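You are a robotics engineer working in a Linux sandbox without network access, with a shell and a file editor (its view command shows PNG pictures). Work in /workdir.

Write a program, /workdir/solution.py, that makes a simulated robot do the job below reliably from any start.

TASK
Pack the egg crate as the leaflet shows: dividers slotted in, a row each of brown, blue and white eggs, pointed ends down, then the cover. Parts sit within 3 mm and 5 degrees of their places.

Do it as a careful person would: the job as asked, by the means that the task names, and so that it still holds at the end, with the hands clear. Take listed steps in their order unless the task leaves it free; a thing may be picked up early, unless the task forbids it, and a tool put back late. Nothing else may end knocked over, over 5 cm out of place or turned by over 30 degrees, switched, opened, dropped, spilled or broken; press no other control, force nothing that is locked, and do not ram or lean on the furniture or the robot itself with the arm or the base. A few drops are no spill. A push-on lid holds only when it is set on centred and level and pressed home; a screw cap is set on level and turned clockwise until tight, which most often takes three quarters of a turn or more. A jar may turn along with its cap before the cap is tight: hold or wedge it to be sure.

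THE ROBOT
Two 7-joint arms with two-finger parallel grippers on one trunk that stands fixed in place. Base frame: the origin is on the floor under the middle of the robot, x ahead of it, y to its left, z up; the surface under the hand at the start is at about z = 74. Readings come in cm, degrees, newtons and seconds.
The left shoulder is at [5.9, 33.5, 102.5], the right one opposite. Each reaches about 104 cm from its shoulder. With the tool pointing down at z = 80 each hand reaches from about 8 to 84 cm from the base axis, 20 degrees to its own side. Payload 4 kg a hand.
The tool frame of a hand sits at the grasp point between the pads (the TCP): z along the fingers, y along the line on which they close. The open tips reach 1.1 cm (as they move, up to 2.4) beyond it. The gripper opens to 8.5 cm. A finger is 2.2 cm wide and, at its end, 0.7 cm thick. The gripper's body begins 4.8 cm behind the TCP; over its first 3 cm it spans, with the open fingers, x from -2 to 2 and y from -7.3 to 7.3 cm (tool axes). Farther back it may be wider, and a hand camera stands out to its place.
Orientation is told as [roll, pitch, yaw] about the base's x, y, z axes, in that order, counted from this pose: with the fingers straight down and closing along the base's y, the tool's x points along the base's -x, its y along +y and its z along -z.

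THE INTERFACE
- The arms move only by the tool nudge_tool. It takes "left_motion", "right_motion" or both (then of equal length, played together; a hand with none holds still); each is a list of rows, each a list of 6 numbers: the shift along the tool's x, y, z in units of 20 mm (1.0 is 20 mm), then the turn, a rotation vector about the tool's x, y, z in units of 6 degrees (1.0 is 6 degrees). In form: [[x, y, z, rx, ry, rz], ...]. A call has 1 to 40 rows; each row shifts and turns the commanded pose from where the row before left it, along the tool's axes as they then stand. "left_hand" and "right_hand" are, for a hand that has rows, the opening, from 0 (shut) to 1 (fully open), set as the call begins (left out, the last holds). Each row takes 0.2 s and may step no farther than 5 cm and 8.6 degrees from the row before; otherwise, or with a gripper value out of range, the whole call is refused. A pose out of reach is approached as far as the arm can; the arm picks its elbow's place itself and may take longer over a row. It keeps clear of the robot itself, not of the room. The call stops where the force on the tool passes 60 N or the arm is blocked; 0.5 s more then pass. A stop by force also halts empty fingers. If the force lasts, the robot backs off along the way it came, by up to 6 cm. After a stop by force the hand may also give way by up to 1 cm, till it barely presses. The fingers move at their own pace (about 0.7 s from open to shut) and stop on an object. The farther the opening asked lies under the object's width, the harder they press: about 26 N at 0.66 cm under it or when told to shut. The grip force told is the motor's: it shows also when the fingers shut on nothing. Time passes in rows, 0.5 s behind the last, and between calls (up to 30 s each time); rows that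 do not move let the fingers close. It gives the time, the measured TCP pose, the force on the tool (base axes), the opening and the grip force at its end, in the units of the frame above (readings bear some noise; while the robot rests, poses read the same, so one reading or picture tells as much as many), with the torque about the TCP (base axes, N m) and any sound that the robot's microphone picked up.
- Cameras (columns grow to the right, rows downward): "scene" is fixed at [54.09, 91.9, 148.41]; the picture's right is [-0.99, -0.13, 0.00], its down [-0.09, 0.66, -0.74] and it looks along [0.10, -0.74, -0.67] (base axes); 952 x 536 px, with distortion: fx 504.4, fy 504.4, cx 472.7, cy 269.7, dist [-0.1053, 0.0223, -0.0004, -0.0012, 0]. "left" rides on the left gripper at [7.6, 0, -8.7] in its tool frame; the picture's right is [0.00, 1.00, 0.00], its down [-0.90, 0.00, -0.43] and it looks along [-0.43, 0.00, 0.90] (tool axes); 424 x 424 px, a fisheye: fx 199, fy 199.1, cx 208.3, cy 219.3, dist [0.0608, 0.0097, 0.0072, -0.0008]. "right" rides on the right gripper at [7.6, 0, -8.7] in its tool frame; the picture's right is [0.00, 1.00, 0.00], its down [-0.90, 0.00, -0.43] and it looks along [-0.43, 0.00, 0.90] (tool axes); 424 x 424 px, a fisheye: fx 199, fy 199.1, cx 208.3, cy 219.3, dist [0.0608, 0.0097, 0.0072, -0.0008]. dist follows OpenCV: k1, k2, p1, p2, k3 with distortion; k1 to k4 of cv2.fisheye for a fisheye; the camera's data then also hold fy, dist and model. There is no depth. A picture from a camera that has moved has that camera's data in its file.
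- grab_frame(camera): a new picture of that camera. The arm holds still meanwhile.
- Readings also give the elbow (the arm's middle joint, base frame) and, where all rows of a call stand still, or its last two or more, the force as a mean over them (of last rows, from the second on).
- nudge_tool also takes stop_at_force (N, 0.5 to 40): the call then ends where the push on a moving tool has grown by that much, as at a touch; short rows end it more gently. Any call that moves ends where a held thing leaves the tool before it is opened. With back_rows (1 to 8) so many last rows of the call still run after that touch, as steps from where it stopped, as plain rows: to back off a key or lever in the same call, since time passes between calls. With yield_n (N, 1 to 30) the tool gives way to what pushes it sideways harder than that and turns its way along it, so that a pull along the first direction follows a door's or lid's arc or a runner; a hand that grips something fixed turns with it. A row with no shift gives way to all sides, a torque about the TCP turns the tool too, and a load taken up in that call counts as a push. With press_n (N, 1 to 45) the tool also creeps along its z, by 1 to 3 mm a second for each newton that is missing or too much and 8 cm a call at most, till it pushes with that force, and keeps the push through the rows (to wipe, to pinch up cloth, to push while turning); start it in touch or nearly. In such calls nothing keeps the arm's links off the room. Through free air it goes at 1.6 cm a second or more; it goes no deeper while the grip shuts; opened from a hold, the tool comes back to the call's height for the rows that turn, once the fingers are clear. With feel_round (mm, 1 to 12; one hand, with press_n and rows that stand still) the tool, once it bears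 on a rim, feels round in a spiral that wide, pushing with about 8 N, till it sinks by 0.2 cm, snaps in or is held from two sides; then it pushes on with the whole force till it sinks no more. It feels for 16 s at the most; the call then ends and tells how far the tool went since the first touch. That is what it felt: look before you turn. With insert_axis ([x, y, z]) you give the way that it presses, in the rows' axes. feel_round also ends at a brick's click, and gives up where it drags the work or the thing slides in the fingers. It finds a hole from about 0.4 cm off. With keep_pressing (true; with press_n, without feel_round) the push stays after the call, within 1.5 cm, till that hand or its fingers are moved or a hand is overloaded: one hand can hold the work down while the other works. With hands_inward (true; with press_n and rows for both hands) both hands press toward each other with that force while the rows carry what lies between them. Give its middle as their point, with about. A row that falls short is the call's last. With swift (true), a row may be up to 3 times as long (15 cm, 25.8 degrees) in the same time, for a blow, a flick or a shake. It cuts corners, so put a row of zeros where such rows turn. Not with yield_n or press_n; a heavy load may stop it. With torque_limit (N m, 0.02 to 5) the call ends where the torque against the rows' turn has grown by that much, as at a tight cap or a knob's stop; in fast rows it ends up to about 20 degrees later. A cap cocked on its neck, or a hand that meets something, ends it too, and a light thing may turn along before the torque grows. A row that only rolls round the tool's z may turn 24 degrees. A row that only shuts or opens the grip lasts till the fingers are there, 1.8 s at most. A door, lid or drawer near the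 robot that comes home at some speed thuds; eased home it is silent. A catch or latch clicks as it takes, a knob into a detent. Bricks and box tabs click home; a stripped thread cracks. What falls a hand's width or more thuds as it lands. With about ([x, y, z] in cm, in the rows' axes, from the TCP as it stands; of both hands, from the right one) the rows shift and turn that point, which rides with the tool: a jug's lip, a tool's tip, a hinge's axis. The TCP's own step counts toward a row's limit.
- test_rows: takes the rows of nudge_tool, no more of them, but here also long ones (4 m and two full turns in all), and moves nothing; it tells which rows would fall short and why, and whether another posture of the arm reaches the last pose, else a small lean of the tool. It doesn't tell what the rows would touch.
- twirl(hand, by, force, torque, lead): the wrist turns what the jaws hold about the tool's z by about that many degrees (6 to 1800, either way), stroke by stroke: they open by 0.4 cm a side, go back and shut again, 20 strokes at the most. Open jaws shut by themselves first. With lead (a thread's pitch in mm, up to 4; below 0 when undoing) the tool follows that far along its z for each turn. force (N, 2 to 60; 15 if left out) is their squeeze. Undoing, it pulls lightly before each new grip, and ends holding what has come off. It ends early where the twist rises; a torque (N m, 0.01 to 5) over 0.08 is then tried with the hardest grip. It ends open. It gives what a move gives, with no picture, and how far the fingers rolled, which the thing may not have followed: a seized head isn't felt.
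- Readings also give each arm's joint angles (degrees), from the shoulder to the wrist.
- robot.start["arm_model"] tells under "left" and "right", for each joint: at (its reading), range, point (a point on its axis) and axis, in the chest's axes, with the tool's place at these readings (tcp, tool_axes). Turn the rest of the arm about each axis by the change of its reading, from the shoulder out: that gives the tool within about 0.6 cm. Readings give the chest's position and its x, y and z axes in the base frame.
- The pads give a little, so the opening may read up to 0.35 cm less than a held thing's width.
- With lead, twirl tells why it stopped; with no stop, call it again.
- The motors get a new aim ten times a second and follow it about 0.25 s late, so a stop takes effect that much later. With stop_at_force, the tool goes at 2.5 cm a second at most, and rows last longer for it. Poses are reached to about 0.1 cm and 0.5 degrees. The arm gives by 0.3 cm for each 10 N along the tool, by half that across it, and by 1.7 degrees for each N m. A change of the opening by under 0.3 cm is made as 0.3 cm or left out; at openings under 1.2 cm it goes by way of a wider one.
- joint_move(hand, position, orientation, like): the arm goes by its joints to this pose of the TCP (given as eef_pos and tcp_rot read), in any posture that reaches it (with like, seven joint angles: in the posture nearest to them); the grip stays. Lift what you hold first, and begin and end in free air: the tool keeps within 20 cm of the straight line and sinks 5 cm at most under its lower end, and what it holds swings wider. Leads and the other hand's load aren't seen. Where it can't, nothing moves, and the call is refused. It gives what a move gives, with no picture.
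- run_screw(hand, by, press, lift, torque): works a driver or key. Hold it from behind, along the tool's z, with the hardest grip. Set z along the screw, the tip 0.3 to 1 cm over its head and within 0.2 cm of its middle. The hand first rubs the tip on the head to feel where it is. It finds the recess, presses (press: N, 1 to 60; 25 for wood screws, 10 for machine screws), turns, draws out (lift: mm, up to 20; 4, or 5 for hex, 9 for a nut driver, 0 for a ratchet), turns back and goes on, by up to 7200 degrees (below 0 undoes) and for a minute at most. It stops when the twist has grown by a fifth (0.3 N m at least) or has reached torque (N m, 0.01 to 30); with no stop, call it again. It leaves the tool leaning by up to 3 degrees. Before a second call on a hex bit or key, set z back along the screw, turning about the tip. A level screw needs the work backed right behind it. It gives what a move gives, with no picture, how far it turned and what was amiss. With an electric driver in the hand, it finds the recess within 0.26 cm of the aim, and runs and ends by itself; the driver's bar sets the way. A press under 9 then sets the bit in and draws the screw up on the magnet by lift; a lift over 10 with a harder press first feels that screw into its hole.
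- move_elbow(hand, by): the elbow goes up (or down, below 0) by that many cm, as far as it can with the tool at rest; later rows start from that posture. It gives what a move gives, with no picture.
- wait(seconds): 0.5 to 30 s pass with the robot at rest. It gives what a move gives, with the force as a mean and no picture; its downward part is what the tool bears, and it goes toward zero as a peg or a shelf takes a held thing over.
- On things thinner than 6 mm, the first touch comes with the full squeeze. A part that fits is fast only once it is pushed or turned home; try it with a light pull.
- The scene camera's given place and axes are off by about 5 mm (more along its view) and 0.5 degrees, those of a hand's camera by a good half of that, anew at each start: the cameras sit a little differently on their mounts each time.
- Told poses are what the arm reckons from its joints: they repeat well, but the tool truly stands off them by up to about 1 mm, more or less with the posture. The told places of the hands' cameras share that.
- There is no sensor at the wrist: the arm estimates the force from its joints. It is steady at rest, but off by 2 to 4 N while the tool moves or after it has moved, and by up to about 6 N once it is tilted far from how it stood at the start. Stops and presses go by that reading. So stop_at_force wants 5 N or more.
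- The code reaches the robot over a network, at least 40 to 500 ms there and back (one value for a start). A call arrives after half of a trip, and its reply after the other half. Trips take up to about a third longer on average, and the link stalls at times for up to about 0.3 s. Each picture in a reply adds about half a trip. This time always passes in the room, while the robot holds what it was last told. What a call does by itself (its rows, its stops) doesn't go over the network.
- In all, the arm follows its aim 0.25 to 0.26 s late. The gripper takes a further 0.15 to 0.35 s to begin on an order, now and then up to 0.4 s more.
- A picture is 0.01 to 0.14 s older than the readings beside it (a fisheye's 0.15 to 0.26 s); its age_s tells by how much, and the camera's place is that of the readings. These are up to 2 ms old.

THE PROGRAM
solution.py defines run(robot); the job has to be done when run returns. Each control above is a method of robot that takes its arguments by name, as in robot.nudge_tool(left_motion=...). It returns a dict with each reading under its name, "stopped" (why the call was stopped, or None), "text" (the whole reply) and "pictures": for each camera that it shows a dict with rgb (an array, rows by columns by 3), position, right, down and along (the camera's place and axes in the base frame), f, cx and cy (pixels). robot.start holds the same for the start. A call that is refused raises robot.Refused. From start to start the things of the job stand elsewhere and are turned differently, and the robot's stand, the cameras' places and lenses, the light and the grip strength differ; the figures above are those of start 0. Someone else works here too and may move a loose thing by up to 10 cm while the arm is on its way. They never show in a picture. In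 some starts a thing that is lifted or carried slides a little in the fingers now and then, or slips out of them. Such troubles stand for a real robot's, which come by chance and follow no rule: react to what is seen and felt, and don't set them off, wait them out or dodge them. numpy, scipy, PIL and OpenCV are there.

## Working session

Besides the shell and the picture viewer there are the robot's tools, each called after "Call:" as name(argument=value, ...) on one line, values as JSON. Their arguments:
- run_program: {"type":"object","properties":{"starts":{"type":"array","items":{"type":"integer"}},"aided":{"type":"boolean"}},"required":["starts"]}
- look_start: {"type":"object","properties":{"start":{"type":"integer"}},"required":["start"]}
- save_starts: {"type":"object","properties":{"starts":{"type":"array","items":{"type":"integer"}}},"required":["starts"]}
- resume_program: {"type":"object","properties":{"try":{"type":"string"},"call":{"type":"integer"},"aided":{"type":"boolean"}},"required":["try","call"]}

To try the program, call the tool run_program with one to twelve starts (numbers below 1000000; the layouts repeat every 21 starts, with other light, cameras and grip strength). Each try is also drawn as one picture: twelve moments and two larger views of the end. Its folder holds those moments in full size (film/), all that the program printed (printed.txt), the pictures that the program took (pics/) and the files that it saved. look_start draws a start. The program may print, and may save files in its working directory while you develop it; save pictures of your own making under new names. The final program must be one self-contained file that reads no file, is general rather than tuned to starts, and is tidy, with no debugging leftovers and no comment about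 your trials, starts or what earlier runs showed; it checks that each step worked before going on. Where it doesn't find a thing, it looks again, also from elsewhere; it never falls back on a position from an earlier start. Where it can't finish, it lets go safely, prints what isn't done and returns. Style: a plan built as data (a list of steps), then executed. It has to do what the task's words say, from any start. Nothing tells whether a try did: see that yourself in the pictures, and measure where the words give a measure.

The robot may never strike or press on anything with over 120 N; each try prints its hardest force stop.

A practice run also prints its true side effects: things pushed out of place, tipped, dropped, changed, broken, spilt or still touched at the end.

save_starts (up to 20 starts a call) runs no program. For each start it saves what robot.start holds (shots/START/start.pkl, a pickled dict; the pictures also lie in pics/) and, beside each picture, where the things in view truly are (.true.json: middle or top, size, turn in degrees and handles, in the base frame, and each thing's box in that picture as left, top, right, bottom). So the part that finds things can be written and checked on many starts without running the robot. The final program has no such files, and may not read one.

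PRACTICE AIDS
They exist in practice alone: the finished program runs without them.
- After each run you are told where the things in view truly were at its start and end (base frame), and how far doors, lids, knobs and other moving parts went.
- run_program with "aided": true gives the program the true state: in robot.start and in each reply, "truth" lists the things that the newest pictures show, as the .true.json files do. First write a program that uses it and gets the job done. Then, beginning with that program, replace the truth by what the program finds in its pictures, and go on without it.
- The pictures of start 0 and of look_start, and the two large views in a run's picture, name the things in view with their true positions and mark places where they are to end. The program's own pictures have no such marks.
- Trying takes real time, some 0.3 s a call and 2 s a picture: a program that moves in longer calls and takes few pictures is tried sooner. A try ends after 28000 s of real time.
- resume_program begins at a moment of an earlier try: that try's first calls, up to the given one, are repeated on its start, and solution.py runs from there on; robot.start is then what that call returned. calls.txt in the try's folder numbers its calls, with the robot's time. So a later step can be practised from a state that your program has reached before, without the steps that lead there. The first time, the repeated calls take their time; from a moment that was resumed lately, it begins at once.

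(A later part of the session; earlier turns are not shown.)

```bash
            if all(f.good(0.55) and distance(t.pose, crate.pose) < 0.12 for f, t in zip(fits, twins)):
                return
            arm.camera = Camera()
        raise Mishap("the %s camera could not be calibrated" % arm.side)

    def survey(self):
        """Turn both hands to face the table, find everything and calibrate the cameras."""
        for arm in self.arms.values():
            arm.face_table()
        for side, searches in SEARCHES.items():
            arm = self.take_turn(self.arms[side])
            arm.steer(OVERVIEW[side])
            view = arm.look()
            for kind, around in searches:
                self.discover(arm, view, kind, around)
        for side in ("right", "left"):
            self.tune_camera(self.take_turn(self.arms[side]))

    def look_round(self, point, height):
        """Pictures of a place from above and from three sides."""
        arm, views = self.nearer_arm(point), []
        arm.rise(height)
        for shift in ((0, 0, 0), (-3, 13, 0), (-13, 0, 0), (-3, -13, 0)):
            arm.steer(arm.vantage(point + shift, height), opening=FULL_OPENING)
            views.append(arm.look())
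        return views

    def find(self, part):
        """Find out where and how a lost part lies, looking ever farther round its last place."""
        last, self.things = part.pose, self.others(part)
        try:
            for radius, shift in ((14, (0, 0, 0)), (28, (0, 0, 0)), (28, (-12, -20, 0)), (28, (-12, 20, 0))):
                part.pose = last.shifted(shift)
                for _ in range(3):
                    centre = part.pose
                    views = self.look_round(centre.p, 20 if part.kind == "cover" else 15)
                    for holder in self.holders.values():
                        if holder is not part and not holder.astray and distance(holder.pose, centre) < 22:
                            self.track(holder, views[0], radius=0)
                    if not recognise(part, views, self.things, radius):
                        break
                    if np.linalg.norm((part.pose.p - centre.p)[:2]) < 6:
                        part.lost = False
                        return
            part.pose = last
            raise Mishap("it is not to be found")
        finally:
            self.things.append(part)

    def measure(self, part, view):
        """Refine the pose of a part that is about to be taken, and tell whether it is as expected."""
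        before = part.pose
        if part.astray:
            result = fit([part], [view], self.things, (0, 1, 2), (4, 3, 2), 0.3)
            part.pose.p[2] = before.p[2]
            good = result.good(0.45) and distance(before, part.pose) < 0.45
        elif part.kind in EGG_COLOURS:
            result = fit([part], [view], self.things, (3, 4), (5, 3, 2), 10.0, EGG_PIVOT)
            good = result.good(0.6) and part.pose.tilt < 5 and view.egg_colour(part, self.things) == part.kind
            note("   tilt %.1f" % part.pose.tilt)  # DEBUG
            part.pose = Pose(part.pose.p, before.R)
        else:
            good = True
            if part.kind in DIVIDERS:
                overhang = view.overhang(part, TABLE)
                note("   overhang in rack %.2f" % overhang)  # DEBUG
                if overhang < np.inf:
                    ends = view.far_end(part, [[0, 0, 0], [overhang, 0, 0]])
                    part.pose = part.pose.shifted(ends[1] - ends[0])
                good = overhang < np.inf and view.on_edge(part)
            result = fit([part], [view], self.things, reaches=(3, 2, 2), spread=(0.2, 0.1, 0.5))
        note("   measure", part.kind, part.pose, "%.2f/%d" % (result.share, result.expected), good)  # DEBUG
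        return good

    def measure_held(self, arm, view):
        """See how the part really sits between the pads, and tell whether it can be placed so."""
        part = arm.held
        expected, trials = part.pose, []
        free, spread = HANDLING[part.kind].play
        if part.kind in DIVIDERS:
            overhang = view.overhang(part, PALE)
            note("   overhang %.2f" % overhang)  # DEBUG
            if abs(overhang) > 0.25:
                return False
        for slide in (0,) if part.kind in DIVIDERS else (0, 0.7, 1.4):
            part.pose = expected.shifted(-slide * UP)
            result = fit([part], [view], self.things, free, (5, 3, 2, 2), spread)
            trials.append((result.share * (result.expected >= 15) - 0.02 * slide, part.pose))
        score, part.pose = max(trials, key=lambda t: t[0])
        note("   in hand", (expected.inverse() @ part.pose).p, turn_of(expected.R.T @ part.pose.R), np.array([t[0] for t in trials]))  # DEBUG
        if part.kind in EGG_COLOURS and abs(part.pose.p[2] - expected.p[2]) < 0.4:
            part.pose.p[2] = expected.p[2]
        if score >= 0.4:
            arm.held_pose = view.tool.inverse() @ part.pose
        return score >= 0.4

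    def sits_well(self, part, seat, views):
        """Whether pictures show a part in its seat of the crate. An egg that only leans is not lost."""
        seat = self.crate.pose @ seat
        if part.kind in EGG_COLOURS:
            part.pose = seat @ EGG_UPSIDE_DOWN
            rival = fit([part], views, self.things, (3, 4), (5, 3, 2), 10.0, (0, 0, 0.5))
            part.pose = seat
            result = fit([part], views, self.things, (3, 4), (5, 3, 2), 10.0, EGG_PIVOT)
            note("   sits", part.kind, "t%.1f" % part.pose.tilt, "%.2f/%d %.2f rival %.2f" % (result.share, result.expected, result.closeness, rival.closeness))  # DEBUG
            part.lost = not (result.good(0.6) and result.closeness > rival.closeness and part.pose.tilt < 20
                             and views[0].egg_colour(part, self.things) == part.kind)
            return not part.lost and part.pose.tilt < 3.4
        if part.kind == "cover":
            part.pose = seat
            result = fit([part], views, self.things, range(6), (6, 4, 3, 2), 1.0)
            part.lost = not (result.good(0.5) and distance(seat, part.pose) < 0.3 and part.pose.tilt < 2)
            note("   sits cover", seat.inverse() @ part.pose, "%.2f/%d" % (result.share, result.expected))  # DEBUG
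        else:
            tops = part.pose(part.shape.core * (1, 0, 0) + DIVIDER_HEIGHT / 2 * UP)
            share = max(view.likeness(tops[None], DARK).mean() for view in views)
            note("   sits", part.kind, "%.2f" % share)  # DEBUG
            part.lost = share < 0.0
        return not part.lost


# ---------------------------------------------------------------------- job

class Job(Table):
    """The skills that carry out the plan."""

    def __init__(self, robot):
        super().__init__(robot)
        self.seated = {}
        self.reseated = Counter()
        self.in_doubt = False

    # Choosing

    def strain(self, arm, part, pads, opening):
        """The cost of having the hand at a pose; infinite where it cannot be."""
        lean, roll = np.degrees(np.arcsin(np.clip(pads.R[2, :2], -1, 1)))
        spare = min(arm.spare_reach(pads), arm.spare_reach(pads.shifted(LIFT * UP)))
        if abs(pads.yaw) > 125 or pads.R[2, 2] > 0 or not -16 < lean < 61 or abs(roll) > 26 or spare < 0.3:
            return np.inf
        gap = least_gap(pads(hand_points(opening)), self.others(part))
        return np.inf if gap < -0.05 else (
            abs(pads.yaw - heading(pads.p - arm.shoulder)) / 100 + abs(roll) / 15 + max(2 - spare, 0)
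            + 8 * max(0.4 - gap, 0) + 3 * arm.failures_at(pads))

    def stance(self, arm, part, target, grip, azimuth):
        """The best way to have a held part at a target, coming from an azimuth: cost and pose."""
        how, options = HANDLING[part.kind], []
        for angle in how.turns:
            pose = Pose(target.p, turn(angle * UP) @ target.R)
            pads = pose @ grip.pose
            cost = self.strain(arm, part, pads, grip.width + how.loose)
            options.append((cost + abs(pads.yaw - azimuth) / 400, pose))
        return min(options, key=lambda option: option[0])

    def choose_part(self, step):
        """A part that lies astray, or else the one that stands like the seat, from left to right."""
        parts = [t for t in self.things if t.kind == step.kind and t not in self.seated.values()]
        strays = [t for t in parts if t.astray]
        if strays:
            return min(strays, key=lambda t: distance(t.pose, self.crate.pose @ step.seat))
        parts.sort(key=lambda t: -t.pose.p[1])
        empty = sorted(s.seat.p[0] for s in PLAN if s.kind == step.kind and s.name not in self.seated)
        return parts[empty.index(step.seat.p[0])]

    def choose_grip(self, part, target):
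        """The best arm, turn of the part, grip and opening, and whether they serve at the target too."""
        how, best = HANDLING[part.kind], (np.inf,)
        usual = usual_grips(part.kind)
        grips = usual + odd_grips(part.kind) if part.astray else usual
        for grip, arm in itertools.product(sorted(grips, key=lambda g: g.cost), self.arms.values()):
            base = grip.cost + 0.3 * (arm is not self.active)
            if by_edges(part.kind, grip.width):
                base += 3 * (part.kind == "long" and arm.side == "left")
            if base >= best[0]:
                continue
            ways = []
            for angle, extra in itertools.product(how.turns, (how.wide, NARROW)[:1 + part.astray]):
                pads = part.pose @ flat_pose([0, 0, 0], angle) @ grip.pose
                cost = self.strain(arm, part, pads, grip.width + extra) + 2.5 * (extra == NARROW)
                ways.append((base + cost, pads.yaw, angle, grip.width + extra))
            cost, azimuth, angle, opening = min(ways)
            if cost < best[0]:
                fits = part.kind in EGG_COLOURS or (grip in usual and not (part.kind == "cover" and part.astray))
                putting = self.stance(arm, part, target, grip, azimuth)[0] if fits else np.inf
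                cost += min(putting, DETOUR) if part.astray else putting
                if cost < best[0]:
                    best = (cost, arm, angle, grip, opening, putting < DETOUR or not part.astray)
        if best[0] < np.inf: note("   option %.2f" % best[0], best[1].side, "turn", best[2], "grip %.1f" % best[3].cost, best[3].pose, best[4:], part.pose @ flat_pose([0, 0, 0], best[2]) @ best[3].pose)  # DEBUG
        return best[1:]

    def choose_rest(self, arm):
        """Where to set the held part aside: its rack, its place on the table or a hole of the tray.

        An egg is stood as nearly upright as the grip allows, so that the next grip can do better.
        """
        part, grip = arm.held, arm.grip
        rests = [(0, *part.home)]
        if part.kind in EGG_COLOURS:
            tray, rests = self.holders["tray"], []
            upright = np.degrees(np.arctan2(grip.pose.R[2, 0], -grip.pose.R[2, 2]))
            for tilt, (x, y) in itertools.product(
                    set(np.clip(wrap(upright - 30) + 30 + np.arange(-45, 46, 15), 0, 60)), grid(TRAY_PITCH)):
                lean = Pose([x, y, EGG_SEAT_Z + EGG_PIVOT[2]], leaning(0, tilt) @ grip.pose.R.T)
                seat = lean @ Pose(-np.array(EGG_PIVOT) * max(np.cos(np.radians(lean.tilt)), 0.3))
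                if all(distance(tray.pose @ seat, t.pose) > 4.6 for t in self.others(part) if t is not tray):
                    rests.append((lean.tilt / 6 + (tray.pose @ seat).p[0] / 6, tray, seat))
        best = (np.inf,)
        for base, holder, seat in sorted(rests, key=lambda rest: rest[0]):
            if base < best[0]:
                target = holder.pose @ seat if holder else seat
                cost = base + self.stance(arm, part, target, grip, arm.aim.yaw)[0]
                best = min(best, (cost, holder, seat), key=lambda option: option[0])
        if best[0] == np.inf:
            raise Mishap("there is no place to set it aside")
        note("   rest %.1f" % best[0], best[2])  # DEBUG
        return best[1:]

    # Handling

    def lose(self, part):
        part.on, part.astray, part.lost = None, True, True

    def check_hold(self, arm):
        """Notice by the jaws that the part has left the hand."""
        note("   hold", arm.opening, arm.squeeze, arm.force)  # DEBUG
        if not (max(arm.width - 0.45, 0.12) < arm.opening < arm.width + 0.4 and arm.squeeze > 1.5):
            self.lose(arm.held)
            arm.held, self.in_doubt = None, True
            raise Mishap("it is not in the hand")

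    def pick(self, arm, part, grip, opening):
        expected = part.pose
        arm.rise((expected @ grip.pose).p[2] + LIFT - TABLE_Z if part.astray else 0)
        arm.steer((expected @ grip.pose).shifted(LIFT * UP), opening=opening)
        view = arm.look()
        if not part.astray and not self.track(part, view):
            self.relocate(arm, part)
            raise Mishap("it was not where it had been")
        if distance(expected, part.pose) > 1.2:
            raise Mishap("it has been moved")
        if not self.measure(part, view):
            self.lose(part)
            raise Mishap("it is not as expected")
        if part.kind == "cover" and not part.astray:
            part.home = (None, part.pose)
        goal = part.pose @ grip.pose
        sink = 0.55 * by_edges(part.kind, grip.width)
        arm.steer(goal.shifted(2.6 * UP), exact=True)
        if arm.move(goal.shifted(-sink * UP), step=0.5, stop_at_force=8) and arm.pose.p[2] > goal.p[2] + 0.3:
            arm.failures.append(goal)
            arm.move(goal.shifted(LIFT * UP))
            self.lose(part)
            raise Mishap("the fingers met something")
        arm.grasp(part, grip, HANDLING[part.kind].squeeze)
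        try:
            self.check_hold(arm)
        except Mishap:
            arm.set_opening(opening)
            raise
        arm.move(goal.shifted(1.5 * UP), step=0.6) or arm.move(goal.shifted(LIFT * UP), step=2.0)
        self.check_hold(arm)

    def line_up(self, arm, holder, seat, careful):
        """Carry the held part over a seat and look; gives the part's pose in that seat."""
        part = arm.held
        how = HANDLING[part.kind]

        def look_from(pose, at_part):
            arm.move(pose @ arm.held_pose.inverse(), step=3.0)
            self.check_hold(arm)
            view = arm.look()
            if at_part and not self.measure_held(arm, view) and careful:
                raise Mishap("it has shifted in the fingers")
            return view

        for _ in range(5):
            cost, target = self.stance(arm, part, holder.pose @ seat if holder else seat, arm.grip, arm.aim.yaw)
            if cost == np.inf:
                raise Mishap("its seat is out of reach")
            hover = target.shifted(LIFT * UP)
            if careful and how.back:
                look_from(hover.stepped([-how.back, 0, 0, 0, 0, 0]), True)
            view = look_from(hover, not how.back)
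            if holder:
                within = holder.pose.inverse() @ target
                if not self.track(holder, view):
                    self.relocate(arm, holder)
                    continue
                target = holder.pose @ within
            if distance(target.shifted(LIFT * UP), part.pose) < 1.0:
                return target
        arm.failures.append(arm.aim)
        raise Mishap("it could not be lined up with its seat")

    def let_go(self, arm, holder, pose):
        part = arm.held
        arm.set_opening(arm.width + HANDLING[part.kind].loose)
        part.on, part.pose, part.astray, arm.held = holder, pose, False, None
        arm.move(arm.aim.shifted(LIFT * UP), step=1.5)

    def put(self, arm, seat):
        """Lower the held part into a seat of the crate."""
        how = HANDLING[arm.held.kind]
        for _ in range(3):
            target = self.line_up(arm, self.crate, seat, careful=True)
            grip = arm.grip.pose
            goal = target @ grip
            way = [target.stepped([ahead, 0, up, 0, pitch, 0]) @ grip for ahead, up, pitch in how.way_in]
            if not arm.move(goal.shifted(LIFT * UP), way[0], step=0.5, stop_at_force=10):
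                arm.steer(way[0], exact=True)
                note("   entry", way[0].p - arm.pose.p, turn_of(way[0].R @ arm.pose.R.T))  # DEBUG
                arm.move(*way[1:], goal.shifted(-0.1 * UP), step=0.3, stop_at_force=8)
            note("   down", arm.pose.p - goal.p, arm.force)  # DEBUG
            self.check_hold(arm)
            if arm.pose.p[2] - goal.p[2] < 0.3:
                return self.let_go(arm, self.crate, target)
            arm.move(goal.shifted(LIFT * UP), step=1.5)
        self.in_doubt = True
        raise Mishap("it does not go into its seat")

    def hand_over(self, giver):
        """Hold out a divider by its edges, so that the other hand can take it by its faces."""
        part, held, how = giver.held, giver.grip.pose, HANDLING[giver.held.kind]
        taker = next(arm for arm in self.arms.values() if arm is not giver)
        inward = 1 if giver.side == "right" else -1
        half_way = Pose([60, 3 * inward, 95], leaning(35 * inward, 30))
        offer = Pose(half_way.p, leaning(35 * inward, 90) @ turn(90 * np.sign(held.R[2, 1]) * -UP))
        pose, options = offer @ held.inverse(), []
        in_the_way = hand_shape(giver.width + how.wide)
        for x, tilt, angle in itertools.product((0, -2, 2, -4, 4), (15, 28, 40), how.turns):
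            grip = Grip(abs(x) / 4 + tilt / 20, flat_pose([x, 0, 0], angle) @ grip_pose(part.kind, tilt), how.width)
            gap = in_the_way.distance((held.inverse() @ grip.pose)(hand_points(how.width + how.wide))).min()
            cost = (grip.cost + self.strain(taker, part, pose @ grip.pose, how.width) + 3 * max(3 - gap, 0)
                    + self.stance(taker, part, part.home[0].pose @ part.home[1], grip, 0)[0])
            options.append((cost if gap > 1 else np.inf, gap, grip))
        cost, gap, grip = min(options, key=lambda option: option[0])
        note("   hand over %.1f gap %.1f" % (cost, gap), held, grip.pose, pose, pose @ grip.pose)  # DEBUG
        if cost == np.inf:
            raise Mishap("the other hand cannot take it")
        giver.rise(half_way.p[2] - TABLE_Z)
        giver.steer(half_way, offer, exact=True, step=3.0)
        self.check_hold(giver)
        part.pose = giver.pose @ giver.held_pose
        goal = part.pose @ grip.pose
        try:
            taker.rise(goal.p[2] + LIFT - TABLE_Z)
            taker.steer(goal.shifted(LIFT * UP), goal.shifted(2.6 * UP), exact=True, opening=how.width + 2.4)
            if taker.move(goal, step=0.5, stop_at_force=8) or not taker.is_at(goal, 0.3, 2):
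                taker.failures.append(goal)
                raise Mishap("the other hand does not get to it")
            taker.set_opening(0)
            note("   taker", taker.opening, taker.force, giver.force)  # DEBUG
            if not 0.2 < taker.opening < 0.6:
                raise Mishap("the other hand missed it")
        except Mishap:
            taker.set_opening(how.width + 2.4)
            taker.rise(goal.p[2] + LIFT - TABLE_Z)
            taker.withdraw()
            raise
        taker.grasp(part, grip, how.squeeze)
        giver.held = None
        giver.set_opening(giver.width + how.wide)
        giver.move(giver.aim.stepped([0, 0, -5, 0, 0, 0]), step=1.5)
        giver.move(giver.aim.shifted([-3, -18 * inward, 0]))
        return self.take_turn(taker)

    def set_aside(self, arm):
        """Put the held part down, however it sits in the fingers, to be taken anew."""
        self.check_hold(arm)
        part = arm.held
        if by_edges(part.kind, arm.width):
            arm = self.hand_over(arm)
        holder, seat = self.choose_rest(arm)
        arm.rise(arm.aim.p[2] + 3 - TABLE_Z if arm.aim.p[2] < 90 else 0)
        target = self.line_up(arm, holder, seat, careful=False)
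        goal = target @ arm.grip.pose
        if not arm.move(goal.shifted(LIFT * UP), goal.shifted(2.8 * UP), step=0.5, stop_at_force=10):
            arm.steer(goal.shifted(2.8 * UP), exact=True)
            arm.move(goal.shifted(-0.2 * UP), step=0.3, stop_at_force=8)
        note("   back down", arm.pose.p - goal.p, arm.force)  # DEBUG
        self.check_hold(arm)
        self.let_go(arm, holder, target)
        if part.kind in EGG_COLOURS:
            self.lose(part)

    def lay_down(self, arm):
        """Let go of the held part where it is, once it bears on what is under it."""
        if by_edges(arm.held.kind, arm.width):
            arm.move(Pose(arm.aim.p, leaning(0, angle_between(arm.grip.pose.R[:, 0], np.eye(3)[0]) % 180)))
        arm.move(Pose(arm.aim.p * (1, 1, 0) + TABLE_Z * UP, arm.aim.R), step=0.5, stop_at_force=6)
        part = arm.held
        self.let_go(arm, None, arm.pose @ arm.held_pose)
        self.lose(part)

    def draw_nearer(self, thing):
        """Hook the shut fingers behind the near wall of the crate or the cover and draw it in."""
        tip, slack = HOOKS[thing.kind]
        arm = self.nearer_arm(thing.pose.p)
        self.relocate(arm, thing)
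        away, axes = thing.pose.R[:, 1], leaning(thing.pose.yaw + 90, 20)
        hook = Pose(thing.pose(tip) - tip_reach(0) * axes[:, 2], axes)
        arm.steer(hook.shifted(LIFT * UP), opening=0)
        if not arm.move(hook, step=0.5, stop_at_force=8):
            arm.move(hook.shifted(-away * (thing.pose.p[0] - WITHIN_REACH_X + 1 + slack)), step=0.4, stop_at_force=25)
            arm.move(arm.aim.shifted(0.5 * away), step=0.4)
        arm.move(arm.aim.shifted(LIFT * UP), step=1.5)
        self.relocate(arm, thing)

    # Carrying out the plan

    def inspect(self):
        """Look over all that is in the crate; what does not sit well has to be done again."""
        covered = "cover" in self.seated
        views = self.look_round(self.crate.pose.p, 17 if covered else 12)
        if not self.track(self.crate, views[0]):
            self.relocate(self.active, self.crate)
            raise Mishap("the crate has been moved")
        fit(self.group(self.crate)[:1] if covered else self.group(self.crate), views, self.things, reaches=(3, 2))
        for step in PLAN:
            part = self.seated.get(step.name)
            if part and covered == (step.kind == "cover") and not self.sits_well(part, step.seat, views):
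                self.reseated[step.name] += 1
                if part.lost or self.reseated[step.name] <= 3:
                    print("%s: it does not sit well" % step.name)
                    part.on, part.astray = None, True
                    del self.seated[step.name]
        self.in_doubt = False

    def advance(self, step):
        """Do what comes next toward a step: clear up after a mishap, or else the step itself."""
        for arm in self.arms.values():
            if arm.held:
                return self.set_aside(arm)
        self.active.rise(LIFT)
        for part in self.things:
            if part.lost:
                return self.find(part)
        part = self.choose_part(step)
        if self.in_doubt and not part.astray:
            return self.inspect()
        choice = self.choose_grip(part, self.crate.pose @ step.seat)
        if not choice:
            for thing in (self.crate, part):
                if thing.kind in HOOKS and not thing.astray and thing.pose.p[0] > WITHIN_REACH_X:
                    return self.draw_nearer(thing)
            self.relocate(self.active, self.crate)
            part.lost = part.astray
            raise Mishap("it is out of reach")
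        arm, angle, grip, opening, direct = choice
        was_astray, part.pose = part.astray, part.pose @ flat_pose([0, 0, 0], angle)
        self.pick(self.take_turn(arm), part, grip, opening)
        if direct:
            self.put(arm, step.seat)
            self.seated[step.name] = part
            view = arm.look()
            self.track(self.crate, view)
            well = part.kind != "cover" and self.sits_well(part, step.seat, [view])
            part.lost = False
            self.in_doubt |= was_astray or not well or len(self.seated) == len(PLAN) - 1

    def carry_out(self):
        """Work through the plan until all of it is done or one step has failed too often."""
        rounds = Counter()
        while self.in_doubt or len(self.seated) < len(PLAN):
            step = next((step for step in PLAN if step.name not in self.seated), PLAN[-1])
            rounds[step.name] += 1
            if rounds[step.name] > ROUNDS_PER_STEP:
                raise Mishap("gave up on the " + step.name)
            note("STEP", step.name)  # DEBUG
            try:
                if self.in_doubt and not any(t.astray or t.on in self.arms.values() for t in self.things):
                    self.inspect()
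                else:
                    self.advance(step)
            except Mishap as mishap:
                print("%s: %s" % (step.name, mishap))

    def leave(self):
        """Put down whatever is still held and take the hands clear."""
        for arm in self.arms.values():
            for action in (self.set_aside, self.lay_down):
                with contextlib.suppress(Mishap):
                    if arm.held:
                        action(arm)
        for arm in self.arms.values():
            with contextlib.suppress(Mishap):
                arm.withdraw()


def run(robot):
    job = Job(robot)
    try:
        job.survey()
        job.carry_out()
    except Mishap as mishap:
        print("Stopped:", mishap)
    finally:
        job.leave()
        left = [step.name for step in PLAN if step.name not in job.seated]
        print("Not done: " + ", ".join(left) if left else "The crate is packed.")
EOF
python3 - <<'EOF'
import re
s=open('/workdir/dev/p1_vision.py').read()
s=s.replace('''import functools
import itertools
from collections import namedtuple
''','''import contextlib
import functools
import itertools
from collections import Counter, namedtuple
''')
s=s.replace('''    return Pose(p, turn([0, 0, yaw]))
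''','''    return Pose(p, turn([0, 0, yaw]))


def distance(a, b):
    return np.linalg.norm(a.p - b.p)
''')
s=s.replace('''EGG_SEAT_Z = 3.8
''','''EGG_SEAT_Z = 3.8
EGG_PIVOT = (0, 0, -1.23)
EGG_UPSIDE_DOWN = Pose([0, 0, -0.39], turn([180, 0, 0]))
''')
s=s.replace('''NOTCHES = {"long"''','''@functools.lru_cache
def hand_points(opening):
    return hand_shape(opening, spacing=0.3).points


DIVIDERS = ("long", "short")
NOTCHES = {"long"''')
s=s.replace('''    """A part or a holder; on is the thing or the arm that carries it, or None on the table."""
''','''    """A part or a holder.

    on is the holder or the arm that carries it, and home its first holder and its seat there.
    A part is astray while it is in no proper place, and lost while its pose is not known.
    """
''')
s=s.replace('''        self.home = (on, on.pose.inverse() @ pose) if on else None
''','''        self.home = (on, on.pose.inverse() @ pose if on else pose)
        self.astray = self.lost = False
''')
s=s.replace("if thing.kind in NOTCHES and thing.pose.tilt > 30:","if thing.kind in DIVIDERS and thing.pose.tilt > 30:")
s=s.replace('''def calibrate(camera''','''def ways_to_lie(kind, pose):
    """Poses from which to fit a part that was found only roughly, and how far the fit may go."""
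    if kind in EGG_COLOURS:
        leans = [(0, 0), (180, 0), *itertools.product((55, 115), range(0, 360, 72))]
        return ([flat_pose(pose.p, yaw).stepped([0, 0, 0, lean, 0, 0]) for lean, yaw in leans],
                (2, 2, 2, 40, 40, 0.1))
    if kind in DIVIDERS:
        along = pose.R[:, 0]
        across = unit(np.cross(UP, along))
        upright = Pose(pose.p, np.c_[along, across, np.cross(along, across)])
        return [upright.stepped([0, 0, 0, roll, 0, 0]) for roll in (0, 90, 55, -55)], (1, 1, 1, 1, 4, 4)
    return [pose], (2, 2, 2, 8, 8, 8)


def recognise(part, views, scene, radius):
    """Find a part that may lie in any way within some radius of its pose; tell whether it was found."""
    centre, tried = part.pose, []
    for _ in range(3):
        part.pose = centre
        evidence = seek(part, views, scene + tried, radius,
                        (8, 8, 12) if part.kind == "cover" else (90, 8, 25))
        tried.append(Thing(part.kind, part.pose))
        starts, spread = ways_to_lie(part.kind, part.pose)
        if part.kind in DIVIDERS:
            starts.append(part.home[0].pose @ part.home[1])
        trials = []
        for part.pose in starts:
            result = fit([part], views, scene, range(6), (6, 4, 3, 2, 2), spread)
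            gap = least_gap(part.pose(part.shape.points), scene)
            trials.append((result.closeness - 0.3 * min(abs(gap), 1), part.pose))
        score, part.pose = max(trials, key=lambda t: t[0])
        note("   recognise", part.kind, "evidence %.2f" % evidence, tried[-1].pose, "score %.2f" % score, part.pose, np.array([t[0] for t in trials]))  # DEBUG
        if score > (0.42 if part.kind in EGG_COLOURS else 0.27):
            if part.kind in DIVIDERS and part.pose.tilt > 30:
                lead = sum(view.notch_lead(part) for view in views)
                note("   notch lead %.1f" % lead)  # DEBUG
                part.pose = part.pose.stepped([0, 0, 0, 180 * (lead < 0), 0, 0])
            return True
    return False


def calibrate(camera''')
open('/workdir/dev/p1_vision.py','w').write(s)

s=open('/workdir/dev/p2_arm.py').read()
s=s.replace('''    """One arm with its hand camera. aim is the pose last ordered and pose the one measured."""
''','''    """One arm with its hand camera.

    aim is the pose last ordered and pose the one measured. held is the part in the hand, held_pose
    its pose in the tool's frame and width its width between the pads. failures are the poses that
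    the hand did not get to.
    """
''')
s=s.replace('''        self.held = self.held_pose = None
''','''        self.held = self.held_pose = self.width = None
        self.failures = []

    @property
    def grip(self):
        return Grip(0, self.held_pose.inverse(), self.width)
''')
s=s.replace('''    def play(self''','''    def failures_at(self, pose):
        return sum(np.linalg.norm((pose.p - failed.p)[:2]) < 1.5
                   and np.linalg.norm(turn_of(pose.R @ failed.R.T)) < 6 for failed in self.failures)

    def vantage(self, point, height=24.0):
        """A pose from which the camera looks down on a point, or as near to it as the arm reaches."""
        point = np.clip(point, (42, -55, 0), (90, 65, 0))
        toward = heading(point - self.shoulder)
        for back, tilt in itertools.product(range(3, 60, 3), (25, 35)):
            pose = Pose(point + turn(toward * UP) @ [-back, 0, TABLE_Z + height], leaning(toward, tilt))
            if self.spare_reach(pose) > 2:
                break
        return pose

    def play(self''')
s=s.replace('''        return self.play(rows + 2 * STILL, opening, **options)
''','''        stopped = self.play(rows + 2 * STILL, opening, **options)
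        if not self.is_at(self.aim, 0.5, 2):
            self.aim = self.pose
        if self.held:
            self.held.pose = self.pose @ self.held_pose
        return stopped
''')
s=s.replace('''        if not self.is_at(goals[0], 0.25, 0.8):
''','''        if not self.is_at(goals[0], 0.25, 0.8):
            self.failures.append(goals[0])
''')
s=s.replace('''    def look(self):
        picture = self.robot.grab_frame(camera=self.side)["pictures"][self.side]
        if self.held:
            self.held.pose = self.pose @ self.held_pose
''','''    def grasp(self, part, grip, squeeze):
        """Shut the jaws on a part, which brings it to the middle between them."""
        self.set_opening(grip.width - squeeze)
        part.on, self.held, self.held_pose, self.width = self, part, grip.pose.inverse(), grip.width
        self.held_pose.p += (self.pose.inverse()(part.pose.p) - self.held_pose.p) * (1, 0, 1)

    def rise(self, height):
        """Go straight up to at least this height over the table."""
        if self.aim.p[2] < TABLE_Z + height - 0.5:
            self.move(self.aim.shifted((TABLE_Z + height - self.aim.p[2]) * UP), step=2.0)

    def face_table(self):
        """Turn the hand from its first pose to its home, the way round that the wrist allows."""
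        wrist = self.robot.start[self.side + "_joint angles"][6]
        quarter = 90 if (self.side == "left") == (wrist > 0) else -90
        self.move(Pose(HOME[self.side].p, turn(quarter * UP) @ self.pose.R))
        self.withdraw()

    def withdraw(self):
        """Go home; by the joints if the straight way does not lead there."""
        home = HOME[self.side]
        self.rise(12)
        self.move(home, step=4.5)
        if not self.is_at(home, 1.5, 5):
            angles = Rotation.from_matrix(home.R @ TOOL_AT_REST).as_euler("xyz", degrees=True)
            try:
                self.read(self.robot.joint_move(hand=self.side, position=home.p.tolist(),
                                                orientation=angles.tolist()))
            except self.robot.Refused:
                raise Mishap("the %s arm does not get home" % self.side) from None
            self.aim = self.pose

    def look(self):
        picture = self.robot.grab_frame(camera=self.side)["pictures"][self.side]
''')
s=s.replace("angles.as_matrix() @ np.diag([-1.0, 1, -1])","angles.as_matrix() @ TOOL_AT_REST")
s=s.replace('''STILL = [[0.0] * 6]
''','''TOOL_AT_REST = np.diag([-1.0, 1.0, -1.0])
STILL = [[0.0] * 6]
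''')
open('/workdir/dev/p2_arm.py','w').write(s)
EOF
python3 dev/build.py
```

```text
1752 lines
```

```bash
cd /workdir; ls dev; wc -l dev/p1*.py dev/p2*.py dev/p3_job.py; cat dev/build.py
```

```text
base.py
build.py
cal1.py
debug.py
dims.py
dims2.py
dims3.py
drops.py
g1.py
geo.py
h_slide.py
mk.py
mock.py
mont.py
orth.py
ov.py
p1_vision.py
p2_arm.py
p3_job.py
p3_old.py
pal.py
replay.py
rp.py
sum.py
t1.py
t10.py
t2.py
t3.py
t4.py
t5.py
t6.py
t7.py
t8.py
t9.py
util.py
x_drops.py
x_steps.py
  795 dev/p1_vision.py
  161 dev/p2_arm.py
  740 dev/p3_job.py
 1696 total
import sys,re
s=''.join(open('/workdir/dev/'+f).read() for f in('p1_vision.py','p2_arm.py','p3_job.py'))
if 'final' in sys.argv:
    s=''.join(l for l in s.splitlines(True) if '# DEBUG' not in l)
else: s+=open('/workdir/dev/debug.py').read()
open('/workdir/solution.py','w').write(s)
compile(s,'solution.py','exec');print(len(s.splitlines()),'lines')
```

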